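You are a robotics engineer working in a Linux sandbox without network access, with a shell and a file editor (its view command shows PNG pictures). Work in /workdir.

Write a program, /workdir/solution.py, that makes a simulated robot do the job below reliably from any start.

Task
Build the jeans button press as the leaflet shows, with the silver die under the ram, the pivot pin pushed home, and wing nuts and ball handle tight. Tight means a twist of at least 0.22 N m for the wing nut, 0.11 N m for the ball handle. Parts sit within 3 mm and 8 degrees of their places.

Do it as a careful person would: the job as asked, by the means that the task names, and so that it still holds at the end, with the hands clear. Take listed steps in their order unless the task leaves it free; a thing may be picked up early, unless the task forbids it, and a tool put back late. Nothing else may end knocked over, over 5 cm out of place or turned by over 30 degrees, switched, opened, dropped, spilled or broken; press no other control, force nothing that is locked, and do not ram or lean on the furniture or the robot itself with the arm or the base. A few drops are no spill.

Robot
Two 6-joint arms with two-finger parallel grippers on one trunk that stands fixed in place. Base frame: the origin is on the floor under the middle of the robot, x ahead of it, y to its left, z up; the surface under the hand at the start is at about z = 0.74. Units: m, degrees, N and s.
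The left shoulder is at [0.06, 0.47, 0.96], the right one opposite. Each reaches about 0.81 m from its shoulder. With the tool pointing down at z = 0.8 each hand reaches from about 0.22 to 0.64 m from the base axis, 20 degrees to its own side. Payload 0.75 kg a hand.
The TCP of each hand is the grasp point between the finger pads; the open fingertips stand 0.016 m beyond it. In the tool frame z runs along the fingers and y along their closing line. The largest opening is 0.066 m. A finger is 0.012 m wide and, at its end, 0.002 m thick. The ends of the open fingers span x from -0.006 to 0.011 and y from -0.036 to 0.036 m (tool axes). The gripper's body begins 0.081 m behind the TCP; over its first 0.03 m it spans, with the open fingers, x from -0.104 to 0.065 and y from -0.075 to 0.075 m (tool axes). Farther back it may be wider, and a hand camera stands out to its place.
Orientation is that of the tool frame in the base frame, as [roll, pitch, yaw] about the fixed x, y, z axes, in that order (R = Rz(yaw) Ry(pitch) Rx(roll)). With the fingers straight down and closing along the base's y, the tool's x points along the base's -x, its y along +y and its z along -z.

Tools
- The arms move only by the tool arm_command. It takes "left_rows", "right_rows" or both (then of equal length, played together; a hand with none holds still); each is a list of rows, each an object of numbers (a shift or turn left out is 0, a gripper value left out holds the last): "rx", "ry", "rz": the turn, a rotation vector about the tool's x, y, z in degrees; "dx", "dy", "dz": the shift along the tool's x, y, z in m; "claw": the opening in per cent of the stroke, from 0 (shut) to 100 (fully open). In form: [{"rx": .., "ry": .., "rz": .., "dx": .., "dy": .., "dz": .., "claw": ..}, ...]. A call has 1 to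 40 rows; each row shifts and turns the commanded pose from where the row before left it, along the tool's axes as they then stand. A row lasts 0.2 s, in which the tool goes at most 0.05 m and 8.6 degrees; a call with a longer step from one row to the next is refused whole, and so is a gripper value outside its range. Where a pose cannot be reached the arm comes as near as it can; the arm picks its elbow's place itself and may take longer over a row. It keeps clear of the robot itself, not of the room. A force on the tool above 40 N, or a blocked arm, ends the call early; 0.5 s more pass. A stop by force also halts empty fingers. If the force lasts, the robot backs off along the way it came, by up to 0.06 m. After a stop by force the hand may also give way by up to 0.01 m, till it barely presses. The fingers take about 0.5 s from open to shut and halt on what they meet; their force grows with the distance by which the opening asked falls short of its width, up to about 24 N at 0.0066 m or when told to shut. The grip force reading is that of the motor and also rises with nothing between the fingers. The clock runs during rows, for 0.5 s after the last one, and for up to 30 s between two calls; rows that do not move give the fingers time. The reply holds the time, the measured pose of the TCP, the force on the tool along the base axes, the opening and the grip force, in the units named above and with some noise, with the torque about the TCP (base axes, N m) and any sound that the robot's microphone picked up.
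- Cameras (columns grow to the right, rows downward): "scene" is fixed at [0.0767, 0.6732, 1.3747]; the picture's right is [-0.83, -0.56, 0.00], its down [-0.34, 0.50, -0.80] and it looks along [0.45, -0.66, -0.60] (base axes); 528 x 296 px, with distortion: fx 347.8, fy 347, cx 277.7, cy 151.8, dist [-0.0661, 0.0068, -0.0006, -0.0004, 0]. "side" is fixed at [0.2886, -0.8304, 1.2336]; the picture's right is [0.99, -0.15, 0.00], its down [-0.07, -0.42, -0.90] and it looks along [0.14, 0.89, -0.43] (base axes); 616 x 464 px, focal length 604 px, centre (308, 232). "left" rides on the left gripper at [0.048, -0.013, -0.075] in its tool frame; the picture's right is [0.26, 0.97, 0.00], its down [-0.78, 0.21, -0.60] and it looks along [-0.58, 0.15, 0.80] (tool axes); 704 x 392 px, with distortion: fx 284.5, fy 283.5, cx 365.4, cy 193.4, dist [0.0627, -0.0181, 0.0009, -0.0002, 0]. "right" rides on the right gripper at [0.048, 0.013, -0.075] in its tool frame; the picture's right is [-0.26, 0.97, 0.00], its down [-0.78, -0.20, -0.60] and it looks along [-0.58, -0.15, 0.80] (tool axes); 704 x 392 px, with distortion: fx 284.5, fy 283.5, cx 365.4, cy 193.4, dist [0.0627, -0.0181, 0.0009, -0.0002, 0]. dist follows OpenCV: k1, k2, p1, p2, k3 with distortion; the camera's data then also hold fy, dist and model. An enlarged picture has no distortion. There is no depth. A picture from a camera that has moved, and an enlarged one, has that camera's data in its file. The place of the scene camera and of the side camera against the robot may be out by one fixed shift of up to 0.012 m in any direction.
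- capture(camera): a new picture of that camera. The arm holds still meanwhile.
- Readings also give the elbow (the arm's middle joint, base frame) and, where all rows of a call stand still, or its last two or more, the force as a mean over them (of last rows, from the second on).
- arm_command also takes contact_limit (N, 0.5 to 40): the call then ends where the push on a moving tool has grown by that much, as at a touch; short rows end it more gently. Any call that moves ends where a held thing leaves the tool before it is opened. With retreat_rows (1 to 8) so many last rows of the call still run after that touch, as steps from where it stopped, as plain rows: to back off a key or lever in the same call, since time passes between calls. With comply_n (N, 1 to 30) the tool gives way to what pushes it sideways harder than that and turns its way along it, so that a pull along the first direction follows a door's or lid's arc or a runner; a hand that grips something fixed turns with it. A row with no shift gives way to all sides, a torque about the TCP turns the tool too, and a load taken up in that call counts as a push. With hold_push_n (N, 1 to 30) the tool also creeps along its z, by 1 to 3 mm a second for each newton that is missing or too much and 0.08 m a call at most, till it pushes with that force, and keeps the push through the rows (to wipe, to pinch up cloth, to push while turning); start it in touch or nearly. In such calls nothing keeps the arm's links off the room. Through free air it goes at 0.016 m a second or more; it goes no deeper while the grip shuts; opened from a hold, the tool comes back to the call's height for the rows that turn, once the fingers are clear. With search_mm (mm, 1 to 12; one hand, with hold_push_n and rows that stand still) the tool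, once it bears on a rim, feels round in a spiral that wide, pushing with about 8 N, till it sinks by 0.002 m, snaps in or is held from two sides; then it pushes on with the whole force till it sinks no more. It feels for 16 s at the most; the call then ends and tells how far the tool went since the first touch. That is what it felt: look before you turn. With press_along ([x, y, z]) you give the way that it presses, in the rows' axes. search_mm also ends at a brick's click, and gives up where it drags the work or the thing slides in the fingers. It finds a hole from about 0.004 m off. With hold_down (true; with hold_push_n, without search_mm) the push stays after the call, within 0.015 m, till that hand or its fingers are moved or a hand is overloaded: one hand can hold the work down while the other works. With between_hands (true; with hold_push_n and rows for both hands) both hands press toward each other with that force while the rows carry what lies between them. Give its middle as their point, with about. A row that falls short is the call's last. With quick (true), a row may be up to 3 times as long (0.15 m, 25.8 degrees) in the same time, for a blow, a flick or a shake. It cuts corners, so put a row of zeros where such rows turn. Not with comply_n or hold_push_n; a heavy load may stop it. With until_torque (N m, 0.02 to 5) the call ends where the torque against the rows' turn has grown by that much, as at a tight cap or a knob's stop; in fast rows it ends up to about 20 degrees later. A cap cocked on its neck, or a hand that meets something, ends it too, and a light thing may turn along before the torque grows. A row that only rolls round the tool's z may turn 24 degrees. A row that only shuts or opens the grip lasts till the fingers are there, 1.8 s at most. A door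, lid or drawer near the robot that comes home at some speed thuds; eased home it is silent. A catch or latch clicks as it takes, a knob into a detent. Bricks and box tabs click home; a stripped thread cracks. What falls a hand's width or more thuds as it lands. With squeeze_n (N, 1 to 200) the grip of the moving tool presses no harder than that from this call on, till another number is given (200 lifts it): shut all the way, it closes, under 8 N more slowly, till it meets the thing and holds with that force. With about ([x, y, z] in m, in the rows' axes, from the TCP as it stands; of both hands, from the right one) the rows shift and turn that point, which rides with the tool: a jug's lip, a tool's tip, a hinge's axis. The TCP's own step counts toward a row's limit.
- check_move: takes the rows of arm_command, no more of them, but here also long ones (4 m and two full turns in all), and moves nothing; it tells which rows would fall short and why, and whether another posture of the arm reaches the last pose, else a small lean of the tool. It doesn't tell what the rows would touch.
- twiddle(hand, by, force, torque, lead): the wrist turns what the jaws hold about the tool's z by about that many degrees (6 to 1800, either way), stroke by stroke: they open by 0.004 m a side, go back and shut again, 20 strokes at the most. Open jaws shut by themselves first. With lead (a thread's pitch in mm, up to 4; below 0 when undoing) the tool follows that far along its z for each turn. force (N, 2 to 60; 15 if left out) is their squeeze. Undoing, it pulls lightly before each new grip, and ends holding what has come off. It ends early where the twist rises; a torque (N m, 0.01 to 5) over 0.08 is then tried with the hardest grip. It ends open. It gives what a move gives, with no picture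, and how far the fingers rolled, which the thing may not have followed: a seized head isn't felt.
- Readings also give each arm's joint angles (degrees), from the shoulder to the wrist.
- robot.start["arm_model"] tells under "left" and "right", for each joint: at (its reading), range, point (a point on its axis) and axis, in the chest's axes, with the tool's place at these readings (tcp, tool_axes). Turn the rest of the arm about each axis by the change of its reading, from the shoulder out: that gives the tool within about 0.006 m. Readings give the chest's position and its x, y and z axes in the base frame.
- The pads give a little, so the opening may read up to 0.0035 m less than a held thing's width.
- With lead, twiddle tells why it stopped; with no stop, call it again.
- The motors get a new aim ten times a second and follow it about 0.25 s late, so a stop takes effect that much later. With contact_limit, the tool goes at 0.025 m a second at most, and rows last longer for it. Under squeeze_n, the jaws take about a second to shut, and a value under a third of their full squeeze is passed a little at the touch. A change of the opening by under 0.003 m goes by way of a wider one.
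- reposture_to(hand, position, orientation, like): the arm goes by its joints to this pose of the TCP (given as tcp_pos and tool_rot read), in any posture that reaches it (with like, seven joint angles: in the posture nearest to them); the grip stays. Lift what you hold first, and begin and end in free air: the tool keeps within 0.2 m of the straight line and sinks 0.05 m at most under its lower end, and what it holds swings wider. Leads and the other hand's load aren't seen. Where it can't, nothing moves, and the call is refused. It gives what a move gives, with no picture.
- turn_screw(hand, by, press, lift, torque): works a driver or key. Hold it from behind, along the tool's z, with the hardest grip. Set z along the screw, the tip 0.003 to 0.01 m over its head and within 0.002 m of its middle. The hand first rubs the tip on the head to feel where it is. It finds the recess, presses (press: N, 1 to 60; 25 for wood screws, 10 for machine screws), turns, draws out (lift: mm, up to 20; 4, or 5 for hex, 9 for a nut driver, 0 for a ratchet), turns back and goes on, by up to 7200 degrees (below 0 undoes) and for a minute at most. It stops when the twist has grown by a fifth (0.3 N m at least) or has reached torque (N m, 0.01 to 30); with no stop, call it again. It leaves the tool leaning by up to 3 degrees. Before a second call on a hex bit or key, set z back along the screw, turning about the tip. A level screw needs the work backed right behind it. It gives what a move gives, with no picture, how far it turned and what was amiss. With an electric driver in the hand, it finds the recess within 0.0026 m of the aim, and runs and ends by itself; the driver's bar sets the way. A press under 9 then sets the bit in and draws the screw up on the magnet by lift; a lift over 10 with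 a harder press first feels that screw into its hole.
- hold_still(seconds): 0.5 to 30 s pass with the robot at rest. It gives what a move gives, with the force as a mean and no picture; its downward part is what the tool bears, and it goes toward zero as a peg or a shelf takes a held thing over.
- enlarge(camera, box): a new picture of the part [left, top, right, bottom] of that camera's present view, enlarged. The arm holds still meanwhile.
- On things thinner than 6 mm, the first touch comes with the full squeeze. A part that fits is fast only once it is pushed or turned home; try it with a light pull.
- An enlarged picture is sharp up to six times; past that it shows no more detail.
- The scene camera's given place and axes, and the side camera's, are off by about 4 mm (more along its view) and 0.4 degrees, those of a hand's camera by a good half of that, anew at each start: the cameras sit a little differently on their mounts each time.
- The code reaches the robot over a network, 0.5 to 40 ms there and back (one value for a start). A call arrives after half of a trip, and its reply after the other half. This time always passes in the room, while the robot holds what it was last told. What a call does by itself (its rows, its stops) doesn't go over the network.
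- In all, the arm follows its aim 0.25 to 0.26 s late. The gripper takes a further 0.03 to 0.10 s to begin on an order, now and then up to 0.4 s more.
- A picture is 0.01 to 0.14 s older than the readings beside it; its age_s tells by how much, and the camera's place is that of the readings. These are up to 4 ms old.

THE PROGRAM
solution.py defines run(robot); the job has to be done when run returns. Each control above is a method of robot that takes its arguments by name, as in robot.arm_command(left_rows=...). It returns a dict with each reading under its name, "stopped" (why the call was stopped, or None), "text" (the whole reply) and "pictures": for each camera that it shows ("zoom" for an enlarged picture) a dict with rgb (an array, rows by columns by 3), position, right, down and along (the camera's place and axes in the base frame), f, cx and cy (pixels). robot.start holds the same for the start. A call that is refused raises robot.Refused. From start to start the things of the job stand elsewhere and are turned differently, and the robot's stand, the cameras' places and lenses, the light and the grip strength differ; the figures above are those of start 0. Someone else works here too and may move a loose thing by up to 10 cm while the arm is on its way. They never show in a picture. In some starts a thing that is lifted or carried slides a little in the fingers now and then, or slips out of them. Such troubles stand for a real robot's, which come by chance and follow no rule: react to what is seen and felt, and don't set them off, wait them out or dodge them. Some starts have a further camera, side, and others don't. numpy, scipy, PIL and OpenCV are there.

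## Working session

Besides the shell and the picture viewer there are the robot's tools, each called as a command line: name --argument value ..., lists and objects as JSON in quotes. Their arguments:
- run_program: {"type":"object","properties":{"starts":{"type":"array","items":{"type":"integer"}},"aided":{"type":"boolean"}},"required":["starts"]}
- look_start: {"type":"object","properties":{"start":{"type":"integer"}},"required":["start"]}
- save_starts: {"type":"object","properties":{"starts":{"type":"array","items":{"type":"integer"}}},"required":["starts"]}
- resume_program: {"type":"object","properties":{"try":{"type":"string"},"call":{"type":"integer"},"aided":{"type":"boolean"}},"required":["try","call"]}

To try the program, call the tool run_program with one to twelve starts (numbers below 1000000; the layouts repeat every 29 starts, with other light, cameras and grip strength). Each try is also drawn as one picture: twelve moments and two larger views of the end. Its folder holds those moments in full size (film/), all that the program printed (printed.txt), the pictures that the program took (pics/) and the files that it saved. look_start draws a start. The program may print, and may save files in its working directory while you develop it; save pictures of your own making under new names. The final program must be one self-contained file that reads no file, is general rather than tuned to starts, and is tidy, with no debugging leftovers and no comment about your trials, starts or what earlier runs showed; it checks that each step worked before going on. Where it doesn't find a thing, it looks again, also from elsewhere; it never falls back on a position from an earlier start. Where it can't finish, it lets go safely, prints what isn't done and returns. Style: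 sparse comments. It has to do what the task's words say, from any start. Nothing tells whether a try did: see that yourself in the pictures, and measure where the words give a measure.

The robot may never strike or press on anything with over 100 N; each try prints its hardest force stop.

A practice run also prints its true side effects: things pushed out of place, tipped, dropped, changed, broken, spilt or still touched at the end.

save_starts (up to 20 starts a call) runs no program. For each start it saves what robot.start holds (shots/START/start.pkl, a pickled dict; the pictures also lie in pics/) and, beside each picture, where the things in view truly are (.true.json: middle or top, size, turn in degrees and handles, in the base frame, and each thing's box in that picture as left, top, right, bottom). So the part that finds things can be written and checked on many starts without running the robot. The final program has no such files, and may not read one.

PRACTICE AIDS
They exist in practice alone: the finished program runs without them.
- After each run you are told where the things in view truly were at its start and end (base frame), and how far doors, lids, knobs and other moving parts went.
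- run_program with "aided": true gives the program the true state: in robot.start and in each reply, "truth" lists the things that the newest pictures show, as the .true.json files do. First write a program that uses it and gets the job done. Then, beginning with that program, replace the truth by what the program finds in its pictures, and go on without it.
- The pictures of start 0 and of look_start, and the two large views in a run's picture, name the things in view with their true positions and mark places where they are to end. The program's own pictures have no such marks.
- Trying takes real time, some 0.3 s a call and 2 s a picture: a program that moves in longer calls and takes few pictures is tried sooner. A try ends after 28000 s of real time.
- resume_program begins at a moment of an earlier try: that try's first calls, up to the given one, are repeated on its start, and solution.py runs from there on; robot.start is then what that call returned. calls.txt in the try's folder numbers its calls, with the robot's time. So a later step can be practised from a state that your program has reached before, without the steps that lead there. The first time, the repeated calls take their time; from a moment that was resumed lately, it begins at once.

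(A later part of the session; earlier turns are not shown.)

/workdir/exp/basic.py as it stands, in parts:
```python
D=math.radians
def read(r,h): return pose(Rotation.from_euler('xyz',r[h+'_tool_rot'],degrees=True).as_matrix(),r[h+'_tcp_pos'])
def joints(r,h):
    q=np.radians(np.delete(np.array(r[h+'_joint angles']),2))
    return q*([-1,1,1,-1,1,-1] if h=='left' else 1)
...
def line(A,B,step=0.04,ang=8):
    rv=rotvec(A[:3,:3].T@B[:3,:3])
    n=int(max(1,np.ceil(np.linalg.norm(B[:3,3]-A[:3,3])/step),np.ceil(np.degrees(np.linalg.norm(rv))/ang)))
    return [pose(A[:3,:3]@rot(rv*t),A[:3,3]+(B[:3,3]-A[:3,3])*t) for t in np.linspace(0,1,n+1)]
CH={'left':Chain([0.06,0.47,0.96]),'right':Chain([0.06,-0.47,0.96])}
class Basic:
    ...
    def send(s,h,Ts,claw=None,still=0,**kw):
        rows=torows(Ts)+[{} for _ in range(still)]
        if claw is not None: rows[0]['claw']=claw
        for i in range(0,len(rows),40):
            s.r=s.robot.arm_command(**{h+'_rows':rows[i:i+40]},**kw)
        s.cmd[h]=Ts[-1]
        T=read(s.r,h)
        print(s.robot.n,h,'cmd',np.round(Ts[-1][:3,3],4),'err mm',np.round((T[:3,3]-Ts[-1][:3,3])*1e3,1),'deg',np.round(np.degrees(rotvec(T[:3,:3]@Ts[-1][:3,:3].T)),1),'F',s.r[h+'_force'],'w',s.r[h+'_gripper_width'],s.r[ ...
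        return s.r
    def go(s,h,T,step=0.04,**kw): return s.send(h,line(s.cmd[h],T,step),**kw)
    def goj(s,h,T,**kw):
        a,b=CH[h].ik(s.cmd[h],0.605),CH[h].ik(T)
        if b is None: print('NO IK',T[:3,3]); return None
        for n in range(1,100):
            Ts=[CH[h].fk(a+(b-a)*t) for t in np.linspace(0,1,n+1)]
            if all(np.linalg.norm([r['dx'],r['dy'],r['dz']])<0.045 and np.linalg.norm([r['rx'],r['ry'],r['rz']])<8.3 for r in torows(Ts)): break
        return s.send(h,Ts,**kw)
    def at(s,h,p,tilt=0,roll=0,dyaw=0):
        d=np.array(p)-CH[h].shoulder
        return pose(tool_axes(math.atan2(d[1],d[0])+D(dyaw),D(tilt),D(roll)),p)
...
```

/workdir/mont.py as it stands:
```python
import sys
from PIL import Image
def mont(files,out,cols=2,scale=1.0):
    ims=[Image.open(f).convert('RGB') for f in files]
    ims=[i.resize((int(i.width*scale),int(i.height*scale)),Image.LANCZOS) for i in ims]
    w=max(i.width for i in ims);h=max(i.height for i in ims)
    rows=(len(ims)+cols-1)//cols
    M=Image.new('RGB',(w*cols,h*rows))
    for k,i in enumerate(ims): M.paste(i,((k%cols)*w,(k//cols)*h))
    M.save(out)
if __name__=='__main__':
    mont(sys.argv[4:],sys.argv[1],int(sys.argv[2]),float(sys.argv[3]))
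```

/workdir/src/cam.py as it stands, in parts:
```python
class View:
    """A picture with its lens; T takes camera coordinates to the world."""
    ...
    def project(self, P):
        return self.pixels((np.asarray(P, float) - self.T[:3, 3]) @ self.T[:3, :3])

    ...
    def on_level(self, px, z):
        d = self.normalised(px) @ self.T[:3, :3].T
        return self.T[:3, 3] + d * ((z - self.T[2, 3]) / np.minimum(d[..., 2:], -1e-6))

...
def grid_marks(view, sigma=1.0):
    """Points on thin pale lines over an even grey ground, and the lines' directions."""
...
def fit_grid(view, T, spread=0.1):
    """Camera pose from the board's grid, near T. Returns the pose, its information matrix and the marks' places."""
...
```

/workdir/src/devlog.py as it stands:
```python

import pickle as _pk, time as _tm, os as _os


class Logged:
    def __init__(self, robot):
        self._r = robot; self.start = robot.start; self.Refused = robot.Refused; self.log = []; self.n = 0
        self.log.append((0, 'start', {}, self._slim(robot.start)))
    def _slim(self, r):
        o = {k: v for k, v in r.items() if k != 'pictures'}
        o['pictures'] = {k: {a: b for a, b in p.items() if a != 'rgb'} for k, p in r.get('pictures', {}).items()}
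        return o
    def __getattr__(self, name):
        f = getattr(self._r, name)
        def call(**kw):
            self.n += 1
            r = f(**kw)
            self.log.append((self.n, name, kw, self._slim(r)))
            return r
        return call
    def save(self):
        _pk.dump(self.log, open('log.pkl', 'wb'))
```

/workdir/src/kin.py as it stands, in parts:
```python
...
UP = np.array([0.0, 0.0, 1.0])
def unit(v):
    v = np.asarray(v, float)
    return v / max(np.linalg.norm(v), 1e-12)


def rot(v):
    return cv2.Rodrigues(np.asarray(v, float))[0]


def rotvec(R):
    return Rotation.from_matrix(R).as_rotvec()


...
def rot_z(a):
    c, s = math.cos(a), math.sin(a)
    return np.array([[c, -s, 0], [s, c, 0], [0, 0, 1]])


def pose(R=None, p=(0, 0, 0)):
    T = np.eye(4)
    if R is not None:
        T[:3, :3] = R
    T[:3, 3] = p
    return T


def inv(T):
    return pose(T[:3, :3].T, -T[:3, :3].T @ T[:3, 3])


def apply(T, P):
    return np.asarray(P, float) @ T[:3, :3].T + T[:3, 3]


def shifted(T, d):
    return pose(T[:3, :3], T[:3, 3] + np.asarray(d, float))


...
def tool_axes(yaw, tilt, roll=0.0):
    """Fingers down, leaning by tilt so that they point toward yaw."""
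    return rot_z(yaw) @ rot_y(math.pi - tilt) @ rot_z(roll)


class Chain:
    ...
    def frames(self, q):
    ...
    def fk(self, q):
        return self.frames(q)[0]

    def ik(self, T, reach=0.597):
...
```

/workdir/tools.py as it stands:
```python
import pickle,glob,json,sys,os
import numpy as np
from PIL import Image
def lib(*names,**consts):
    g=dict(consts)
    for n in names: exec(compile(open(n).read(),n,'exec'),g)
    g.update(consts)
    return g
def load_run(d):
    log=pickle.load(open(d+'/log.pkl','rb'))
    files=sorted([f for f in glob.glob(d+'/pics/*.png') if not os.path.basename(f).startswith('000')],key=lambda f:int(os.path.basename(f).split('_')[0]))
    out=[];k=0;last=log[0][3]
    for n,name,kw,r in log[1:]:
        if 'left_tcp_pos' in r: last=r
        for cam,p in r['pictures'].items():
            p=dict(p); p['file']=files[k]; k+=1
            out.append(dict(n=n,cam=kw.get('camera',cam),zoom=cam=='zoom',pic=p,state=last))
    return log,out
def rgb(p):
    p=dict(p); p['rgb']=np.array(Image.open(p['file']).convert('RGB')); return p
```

```bash
cd /workdir; cat > exp/e2.py <<'EOF'
def main(robot):
    B=Basic(robot); h='left'
    import builtins; builtins.print=lambda *a,**k:None
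    T0=B.at(h,[0.42,0.12,0.86],15); B.goj('right',B.at('right',[0.25,-0.5,1.1])); B.goj(h,shifted(T0,[0,0,0.1])); B.go(h,T0)
    for i in range(6): robot.hold_still(seconds=1.0)
    q=CH[h].ik(T0)
    for j,st,n in ((0,0.04,14),(1,0.2,14),(2,0.12,14),(3,0.08,10),(4,0.06,12)):
        for d in [1]*n+[-1]*(n+4)+[1]*4:
            q[j]+=D(st*d); B.send(h,[B.cmd[h],CH[h].fk(q)])
EOF
cat src/kin.py src/devlog.py exp/basic.py exp/e2.py > solution.py
```

```text
(no output)
```

run_program --starts '[1]'

```text
start 1: the program ran to its end; ended at 134 s after 177 calls; force stops 0; side effects: none; picture: runs/005_start1/film.png
truly, at the start (base frame, m): press frame middle [0.491, -0.358, 0.831], turned 162.0 degrees; washer middle [0.372, 0.025, 0.755], turned -90.0 degrees; washer middle [0.372, -0.025, 0.755], turned -90.0 degrees; button die middle [0.413, 0.17, 0.759], turned -73.0 degrees; rivet die middle [0.342, 0.127, 0.759], turned -137.0 degrees; eyelet die middle [0.339, 0.063, 0.759], turned 146.0 degrees; return spring middle [0.588, 0.08, 0.759], turned -1.0 degrees; press ram middle [0.663, 0.195, 0.789], turned -29.0 degrees; press lever middle [0.647, -0.057, 0.756], turned -67.0 degrees; pivot pin middle [0.428, -0.26, 0.754], turned -90.0 degrees; wing nut middle [0.396, -0.211, 0.755], turned -163.0 degrees; wing nut middle [0.441, 0.0, 0.755], turned -74.0 degrees; ball handle middle [0.581, -0.247, 0.763], turned 165.0 degrees; press base middle [0.529, -0.07, 0.765], turned -90.0 degrees; grey project board middle [0.532, -0.07, 0.758], turned -90.0 degrees
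truly, at the end (base frame, m): press frame middle [0.491, -0.358, 0.831], turned 162.0 degrees; washer middle [0.372, 0.025, 0.755], turned -90.0 degrees; washer middle [0.372, -0.025, 0.755], turned -90.0 degrees; button die middle [0.413, 0.17, 0.759], turned -73.0 degrees; rivet die middle [0.342, 0.127, 0.759], turned -137.0 degrees; eyelet die middle [0.339, 0.063, 0.759], turned 146.0 degrees; return spring middle [0.588, 0.08, 0.759], turned -1.0 degrees; press ram middle [0.663, 0.195, 0.789], turned -29.0 degrees; press lever middle [0.647, -0.057, 0.756], turned -67.0 degrees; pivot pin middle [0.428, -0.26, 0.754], turned -90.0 degrees; wing nut middle [0.396, -0.211, 0.755], turned -163.0 degrees; wing nut middle [0.441, 0.0, 0.755], turned -74.0 degrees; ball handle middle [0.581, -0.247, 0.763], turned 165.0 degrees; grey project board middle [0.532, -0.07, 0.758], turned -90.0 degrees; press base middle [0.529, -0.07, 0.765], turned -90.0 degrees
```

```bash
cd /workdir; cat > an5.py <<'EOF'
from tools import *
g=lib('src/kin.py','src/cam.py','exp/basic.py'); globals().update(g)
np.set_printoptions(linewidth=200,suppress=True,precision=2)
d=sys.argv[1]
log,pics=load_run(d)
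cmd={h:read(log[0][3],h) for h in CH}; h='left'
from scipy.optimize import least_squares
def qread(r):
    ch=CH[h]; q0=joints(r,h); T=read(r,h)
    def f(q):
        F,ax,pt=ch.frames(q)
        return np.r_[(q-q0)/D(0.03),(F[:3,3]-T[:3,3])/5e-5,rotvec(F[:3,:3]@T[:3,:3].T)/D(0.03),(pt[2]-r[h+'_elbow'])/5e-5]
    return least_squares(f,q0).x
C=[];M=[]
for n,name,kw,r in log[1:]:
    for row in kw.get(h+'_rows',[]):
        cmd[h]=cmd[h]@pose(rot(np.radians([row.get(k,0) for k in('rx','ry','rz')])),[row.get(k,0) for k in('dx','dy','dz')])
    if n<3: continue
    C.append(CH[h].ik(cmd[h],0.61)); M.append(qread(r))
    if n<10: print(n,r['clock'],r[h+'_tcp_pos'],np.degrees(M[-1]-C[-1]))
C=np.degrees(np.array(C)-C[0]+0*C[0]) if 0 else np.degrees(np.array(C)); M=np.degrees(M)-C[0]; C=C-C[0]
img=np.full((1000,1500,3),255,np.uint8)
for j,sc in enumerate((120,35,55,90,90)):
    oy=j*200+(150 if j else 130)
    for k in np.arange(-1,3,0.5): cv2.line(img,(0,int(oy-k*sc)),(1500,int(oy-k*sc)),(220,220,220)) if abs(k*sc)<140 else 0
    for A,c in((C,(0,0,255)),(M,(255,0,0))):
        for i in range(len(A)): cv2.circle(img,(10+i*8,int(oy-A[i,j]*sc)),2,c,-1)
cv2.imwrite('tmp/a.png',img)
EOF
python3 an5.py $(ls -d runs/*_start1 | tail -1)
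```

```text
3 5.0 [0.4207, 0.1165, 0.8695] [-0.2  -0.74 -0.66 -0.07  0.63 -0.32]
4 6.5 [0.4208, 0.1169, 0.8681] [-0.17 -0.69 -0.44 -0.06  0.32 -0.35]
5 8.0 [0.4206, 0.1171, 0.8676] [-0.17 -0.69 -0.36 -0.06  0.27 -0.35]
6 9.5 [0.4204, 0.1173, 0.8669] [-0.15 -0.63 -0.31 -0.13  0.24 -0.32]
7 11.0 [0.4202, 0.1175, 0.8665] [-0.15 -0.62 -0.25 -0.13  0.2  -0.32]
8 12.5 [0.4203, 0.1176, 0.8663] [-0.19 -0.57 -0.29 -0.02  0.24 -0.37]
9 14.0 [0.4202, 0.1178, 0.8659] [-0.14 -0.47 -0.36 -0.1   0.31 -0.32]
```

View /workdir/tmp/a.png

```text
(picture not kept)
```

```bash
cd /workdir
cat > exp/e3.py <<'EOF'
def main(robot):
    B=Basic(robot)
    import builtins; builtins.print=lambda *a,**k:None
    B.goj('right',B.at('right',[0.25,-0.5,1.1]))
    def view(h,p,dist,tilt,roll,size,dyaw=0):
        p=np.array(p); T=B.at(h,p,tilt,roll,dyaw)
        c=np.array([0.048,0,-0.075]); T[:3,3]=p-T[:3,:3]@(c+unit([-0.3,0,0.95])*dist)
        if CH[h].ik(T,0.595) is None: robot.log.append((0,'note',dict(p=p),dict(pictures={}))); return
        hi=shifted(T,[0,0,max(0,0.97-T[2,3])])
        if CH[h].ik(hi,0.595) is None:
            hi[:2,3]-=unit(T[:2,3]-CH[h].shoulder[:2])*0.05
        B.goj(h,hi); B.goj(h,T,still=4)
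        v=View(robot.capture(camera=h)['pictures'][h])
        f=fit_grid(v,v.T)
        if f:
            X=inv(read(B.r,h))@v.told; tt=f[0]@inv(X); v.T=f[0].copy(); v.T[:2,3]-=np.round((tt[:2,3]-read(B.r,h)[:2,3])/0.02)*0.02
        u=v.project(p); r=size/dist*284
        robot.enlarge(camera=h,box=[float(max(0,u[0]-r*1.8)),float(max(0,u[1]-r)),float(min(704,u[0]+r*1.8)),float(min(392,u[1]+r))])
        B.goj(h,hi)
    L='left'
    for p,d,s in(([0.408,0.153,0.759],0.16,0.022),([0.329,0.139,0.755],0.16,0.022),([0.322,0.06,0.755],0.16,0.028),([0.568,0.231,0.759],0.16,0.022),([0.535,0.317,0.759],0.16,0.022),([0.35,0.357,0.783],0.2,0.055)):
        view(L,p,d,30,0,s); view(L,p,d,10,140,s)
    view(L,[0.48,0.05,0.77],0.2,15,0,0.06); view(L,[0.581,0.037,0.755],0.2,40,0,0.025);view(L,[0.45,0.0,0.77],0.18,35,0,0.04)
    B.goj(L,B.at(L,[0.25,0.5,1.1]))
    R='right'
    view(R,[0.48,-0.09,0.77],0.22,15,0,0.05);view(R,[0.286,-0.073,0.759],0.17,10,0,0.022);view(R,[0.378,-0.21,0.755],0.24,5,0,0.03);view(R,[0.378,-0.21,0.755],0.24,20,-40,0.03,30)
    view(R,[0.613,-0.348,0.763],0.2,30,0,0.025,-20);view(R,[0.614,-0.109,0.756],0.24,30,0,0.06)
    for tilt,roll,dy in((5,0,0),(40,0,-25),(35,0,50),(0,150,0),(0,-90,0),(0,90,0)):
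        view(R,[0.456,-0.292,0.84],0.27,tilt,roll,0.1,dy)
    view(R,[0.456,-0.29,0.89],0.2,40,0,0.045,-25); view(R,[0.456,-0.30,0.88],0.18,5,90,0.04)
    B.goj(R,B.at(R,[0.25,-0.5,1.1]))
    for c in(100,60,30,10,0):
        B.send(L,[B.cmd[L]]*2,claw=c,still=3); robot.capture(camera=L); robot.enlarge(camera=L,box=[230,70,500,220])
    T=B.at(L,[0.45,0.135,0.775],0); T[:3,:3]=tool_axes(-math.pi/2,0)
    B.goj(L,shifted(T,[0,0,0.1])); B.go(L,T,step=0.015)
    for i in range(8):
        B.go(L,shifted(B.cmd[L],[0,-0.01,0]),step=0.005)
    B.go(L,shifted(B.cmd[L],[0,0.06,0]));B.go(L,shifted(B.cmd[L],[0,0.0,0.1]))
EOF
(cat src/kin.py; echo "PIXEL_CENTRE=0.5;BOARD_Z=0.746;GRID=0.02;GRID_ORIGIN=np.array([0.492,-0.02])"; cat src/cam.py src/devlog.py exp/basic.py exp/e3.py) > solution.py
```

```text
(no output)
```

run_program --starts '[0]'

```text
start 0: the program ran to its end; ended at 213 s after 175 calls; force stops 0; side effects: none; picture: runs/006_start0/film.png
truly, at the start (base frame, m): press frame middle [0.456, -0.292, 0.831], turned 91.0 degrees; washer middle [0.322, 0.075, 0.755], turned -90.0 degrees; washer middle [0.322, 0.025, 0.755], turned -90.0 degrees; button die middle [0.568, 0.231, 0.759], turned 135.0 degrees; rivet die middle [0.408, 0.153, 0.759], turned 6.0 degrees; eyelet die middle [0.286, -0.073, 0.759], turned -98.0 degrees; return spring middle [0.535, 0.317, 0.759], turned 120.0 degrees; press ram middle [0.35, 0.357, 0.783], turned 77.0 degrees; press lever middle [0.614, -0.109, 0.756], turned -105.0 degrees; pivot pin middle [0.378, -0.21, 0.754], turned -90.0 degrees; wing nut middle [0.329, 0.139, 0.755], turned 107.0 degrees; wing nut middle [0.581, 0.037, 0.755], turned 42.0 degrees; ball handle middle [0.613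, -0.348, 0.763], turned 122.0 degrees; press base middle [0.479, -0.02, 0.765], turned -90.0 degrees; grey project board middle [0.482, -0.02, 0.758], turned -90.0 degrees
truly, at the end (base frame, m): press frame middle [0.456, -0.292, 0.831], turned 91.0 degrees; washer middle [0.322, 0.075, 0.755], turned -90.0 degrees; washer middle [0.322, 0.025, 0.755], turned -90.0 degrees; button die middle [0.568, 0.231, 0.759], turned 135.0 degrees; rivet die middle [0.408, 0.153, 0.759], turned 6.0 degrees; eyelet die middle [0.286, -0.073, 0.759], turned -98.0 degrees; return spring middle [0.535, 0.317, 0.759], turned 121.0 degrees; press ram middle [0.35, 0.357, 0.783], turned 77.0 degrees; press lever middle [0.614, -0.109, 0.756], turned -105.0 degrees; pivot pin middle [0.378, -0.21, 0.754], turned -90.0 degrees; wing nut middle [0.329, 0.139, 0.755], turned 107.0 degrees; wing nut middle [0.581, 0.037, 0.755], turned 42.0 degrees; ball handle middle [0.613, -0.348, 0.763], turned 122.0 degrees; grey project board middle [0.482, -0.02, 0.758], turned -90.0 degrees; press base middle [0.484, -0.064, 0.765], turned -87.0 degrees; button press leaflet middle [0.815, 0.003, 0.873], turned -91.0 degrees
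```

```bash
cd /workdir; Z=($(ls runs/006_start0/pics/*zoom.png)); echo ${#Z[@]}; python3 mont.py tmp/a.png 3 0.8 ${Z[@]:0:15}; python3 mont.py tmp/b.png 3 0.8 ${Z[@]:15:15}; python3 - <<'EOF'
from tools import *
log,p=load_run('runs/006_start0')
for n,name,kw,r in log[-12:]: print(n,name,r['left_tcp_pos'],r['left_force'],r['stopped'])
print([l[2] for l in log if l[1]=='note'])
EOF
```

```text
34
164 arm_command [0.4459, 0.136, 0.8837] [-3.5, 2.5, -0.3] None
165 arm_command [0.4504, 0.132, 0.7836] [0.0, -1.0, 2.0] None
166 arm_command [0.4501, 0.1247, 0.7785] [-4.3, 4.2, 1.1] None
167 arm_command [0.4495, 0.1153, 0.7786] [-3.6, 3.5, 0.7] None
168 arm_command [0.4516, 0.1095, 0.7783] [-4.5, 7.4, 1.1] None
169 arm_command [0.4537, 0.1028, 0.7787] [-4.4, 8.6, 1.4] None
170 arm_command [0.4539, 0.0926, 0.7786] [-4.4, 9.3, 1.8] None
171 arm_command [0.4539, 0.0831, 0.7781] [-4.5, 10.6, 2.9] None
172 arm_command [0.4546, 0.0726, 0.778] [-4.8, 10.3, 4.1] None
173 arm_command [0.454, 0.0636, 0.7781] [-6.3, 10.8, 2.2] None
174 arm_command [0.4429, 0.1162, 0.7618] [3.3, -3.9, -2.0] None
175 arm_command [0.4429, 0.1169, 0.8573] [0.5, 0.5, -1.6] None
[]
```

View /workdir/tmp/a.png

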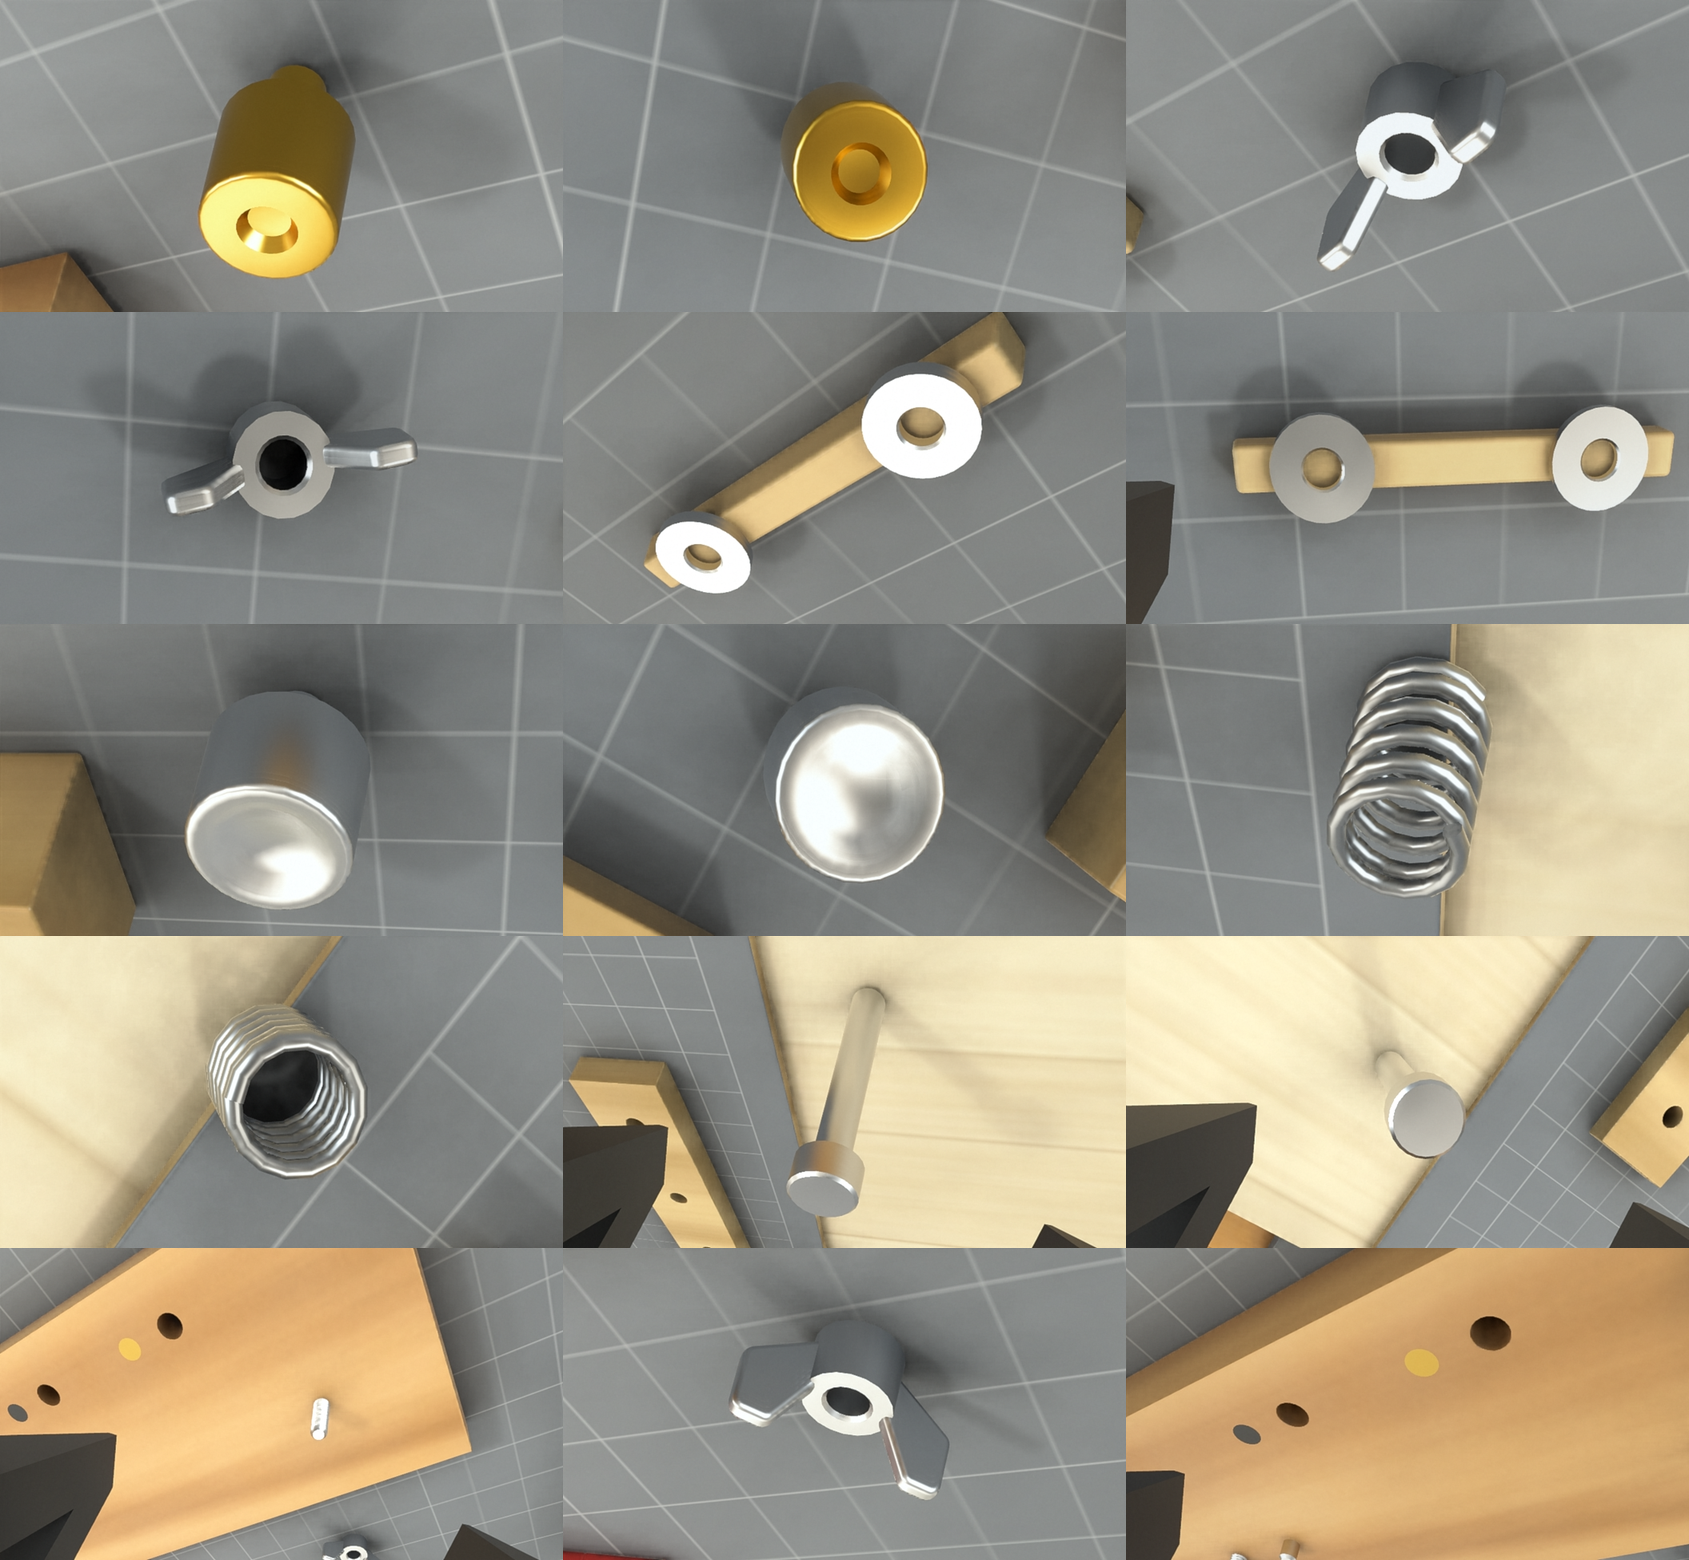

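View /workdir/tmp/b.png

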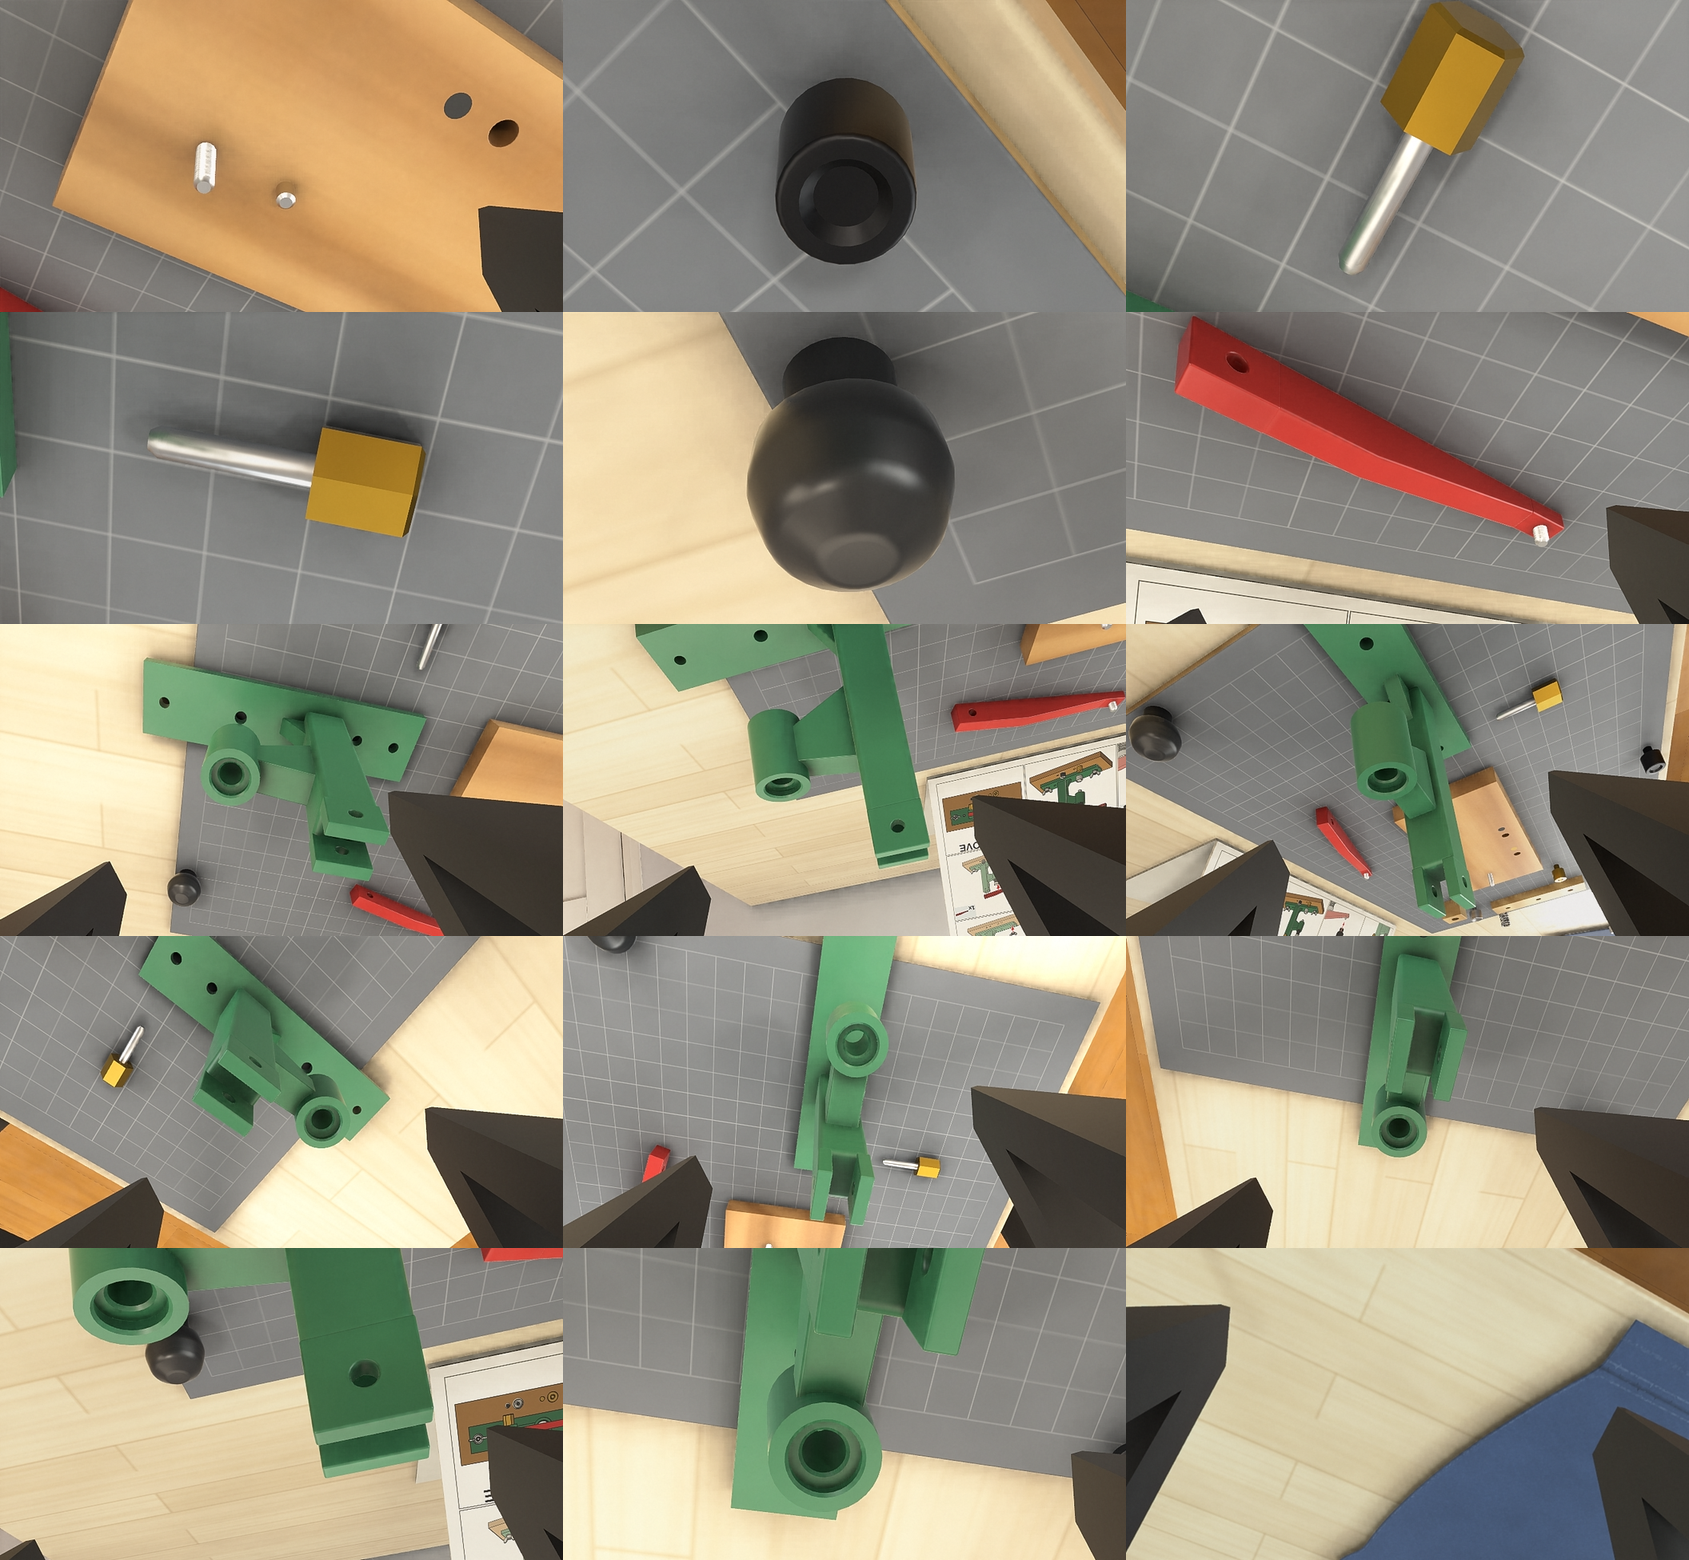

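```bash
cd /workdir; cat > meas.py <<'EOF'
from tools import *
from scipy.optimize import least_squares
g=lib('src/kin.py','src/cam.py','exp/basic.py',PIXEL_CENTRE=0.5,BOARD_Z=0.746,GRID=0.02,GRID_ORIGIN=np.array([0.492,-0.02])); globals().update(g)
np.set_printoptions(linewidth=200,suppress=True,precision=2)
def build(d):
    log,pics=load_run(d); obs={'left':[],'right':[]}
    for e in pics:
        v=e['v']=View(rgb(e['pic'])); h=e['cam']; e['tool']=read(e['state'],h); e['q']=joints(e['state'],h); e['X']=inv(e['tool'])@v.told
        if e['zoom']: continue
        f=fit_grid(v,v.T)
        if f and len(f[2])>600:
            T=f[0]; tt=T@inv(e['X']); T[:2,3]-=np.round((tt[:2,3]-e['tool'][:2,3])/0.02)*0.02
            e['T']=T; obs[h].append(e)
    def m1(x,e):
        ch=CH[e['cam']]; return shifted(ch.fk(e['q']+x[:6])@inv(ch.fk(e['q']))@e['tool'],x[12:15])@pose(rot(x[6:9]),x[9:12])@e['X']
    X={}
    for h in obs:
        def f(x):
            o=[]
            for e in obs[h]:
                P=m1(x,e)@inv(e['X']);T=e['T']@inv(e['X']); o.append(np.r_[(T[:3,3]-P[:3,3])*1e3,np.degrees(rotvec(T[:3,:3]@P[:3,:3].T))*3])
            return np.r_[np.ravel(o),x*np.r_[[10]*6,[60]*3,[60]*6]]
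        s=least_squares(f,np.zeros(15),loss='soft_l1'); X[h]=s.x
        print(h,len(obs[h]),s.fun[:-15].reshape(-1,6).std(0),np.degrees(s.x[:9]),s.x[9:]*1e3)
    for i,e in enumerate(pics):
        e['v'].T=m1(X[e['cam']],e); e['mount']=pose(rot(X[e['cam']][6:9]),X[e['cam']][9:12])@e['X']
        src=pics[i-1] if e['zoom'] else e
        if 'T' in src: e['v'].T=src['T']@inv(src['v'].told)@e['v'].told
    return pics
def rect(v,F,u0,u1,v0,v1,sc=8,step=5):
    """F: plane pose (x,y in plane), ranges in mm"""
    U,V=np.meshgrid(np.arange(u0,u1,1/sc),np.arange(v1,v0,-1/sc))
    P=apply(F,np.stack([U,V,0*U],-1)*1e-3); px=v.project(P).astype(np.float32)
    im=cv2.remap(v.rgb,px,None,cv2.INTER_CUBIC); ov=im.copy()
    for u in range(int(np.ceil(u0/step))*step,int(u1)+1,step):
        x=int(round((u-u0)*sc)); cv2.line(ov,(x,0),(x,im.shape[0]),(0,255,255),1)
    for w in range(int(np.ceil(v0/step))*step,int(v1)+1,step):
        y=int(round((v1-w)*sc)); cv2.line(ov,(0,y),(im.shape[1],y),(0,255,255),1)
    im=cv2.addWeighted(im,0.7,ov,0.3,0)
    for u in range(int(np.ceil(u0/step/2))*step*2,int(u1)+1,step*2): cv2.putText(im,str(u),(int((u-u0)*sc)+1,10),0,0.35,(255,0,255),1)
    for w in range(int(np.ceil(v0/step/2))*step*2,int(v1)+1,step*2): cv2.putText(im,str(w),(0,int((v1-w)*sc)-1),0,0.35,(255,0,255),1)
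    return im
def sheet(ims,out,W=1600):
    x=y=hh=0;pos=[]
    for i in ims:
        if x+i.shape[1]>W: x=0;y+=hh+4;hh=0
        pos.append((x,y)); x+=i.shape[1]+4; hh=max(hh,i.shape[0])
    M=np.zeros((y+hh,max(p[0]+i.shape[1] for p,i in zip(pos,ims)),3),np.uint8)
    for (x,y),i in zip(pos,ims): M[y:y+i.shape[0],x:x+i.shape[1]]=i
    Image.fromarray(M).save(out)
def side(v,p):
    a=unit([*(v.T[:2,3]-p[:2]),0]); return pose(np.column_stack([np.cross(UP,a),UP,a]),p)
if __name__=='__main__':
    pics=build('runs/006_start0')
    Z=[e for e in pics if e['zoom']]
    for k in (0,2,3,5,6,13,16,17,18):
        v=Z[k]['v']; p,t=grid_marks(v,1.6); d=v.on_level(p,0.746); tt=v.on_level(p+t,0.746)-d; ac=(abs(tt[:,0])>abs(tt[:,1])).astype(int)
        r=(d[np.arange(len(d)),ac]-GRID_ORIGIN[ac]+0.01)%0.02-0.01
        print(k,[round(float(np.median(r[ac==a]))*1e3,2) for a in(0,1)],len(p),Z[k]['pic']['f'])
    pickle.dump([dict(pic=e['pic'],T=e['v'].T,zoom=e['zoom'],cam=e['cam'],mount=e['mount'],width=e['state'][e['cam']+'_gripper_width']) for e in pics],open('tmp/views6.pkl','wb'))
EOF
python3 meas.py; cat > m2.py <<'EOF'
from meas import *
ALL=pickle.load(open('tmp/views6.pkl','rb'))
def getv(e):
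    v=View(rgb(e['pic'])); v.T=e['T']; return v
Z=[getv(e) for e in ALL if e['zoom']]
D=math.radians
FR=pose(rot_z(D(91)),[0.456,-0.292,0.746]); BA=pose(rot_z(D(-90)),[0.479,-0.02,0.746]); LE=pose(rot_z(D(-105)),[0.614,-0.109,0.746])
def hz(T,z): return T@pose(None,[0,0,z*1e-3])
def vy(T,y): return T@pose(np.array([[1,0,0],[0,0,-1],[0,1,0.]]),[0,y*1e-3,0])
if __name__=='__main__':
    sheet([rect(Z[21],hz(FR,8),-105,105,-30,30,6),rect(Z[22],vy(FR,14),-70,60,0,180,5),rect(Z[27],vy(FR,14),-10,60,125,180,8),rect(Z[26],hz(FR,170),0,60,-25,25,8),rect(Z[20],vy(LE,-6),-90,90,-5,30,8),rect(Z[12],hz(BA,20),-130,30,-60,60,4),rect(Z[15],hz(BA,20),0,130,-60,60,4)],'tmp/a.png')
EOF
python3 m2.py
```

```text
left 15 [0.22 0.34 0.35 0.25 0.33 0.1 ] [ 0.41  0.08 -0.16 -1.32 -0.67 -1.79  0.24  0.19 -0.06] [-2.77 -1.3  -0.09 -2.94  1.54  1.84]
right 12 [0.24 0.44 0.21 0.41 0.23 0.12] [ 1.09  0.14  0.05 -3.29  0.4   0.64 -0.03  0.15  0.  ] [1.65 0.16 0.14 2.34 2.7  1.96]
0 [-0.09, 0.11] 2892 1437.6
2 [-0.07, 0.14] 3206 1437.6
3 [0.09, 0.35] 2181 1434.2
5 [0.16, -0.01] 2038 1128.2
6 [-0.09, 0.02] 2200 1436.7
13 [-0.11, -0.15] 4030 1579.2
16 [0.04, -0.12] 1836 1524.3
17 [0.0, -0.19] 3913 1578.2
18 [-0.05, -0.25] 3647 1576.2
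```

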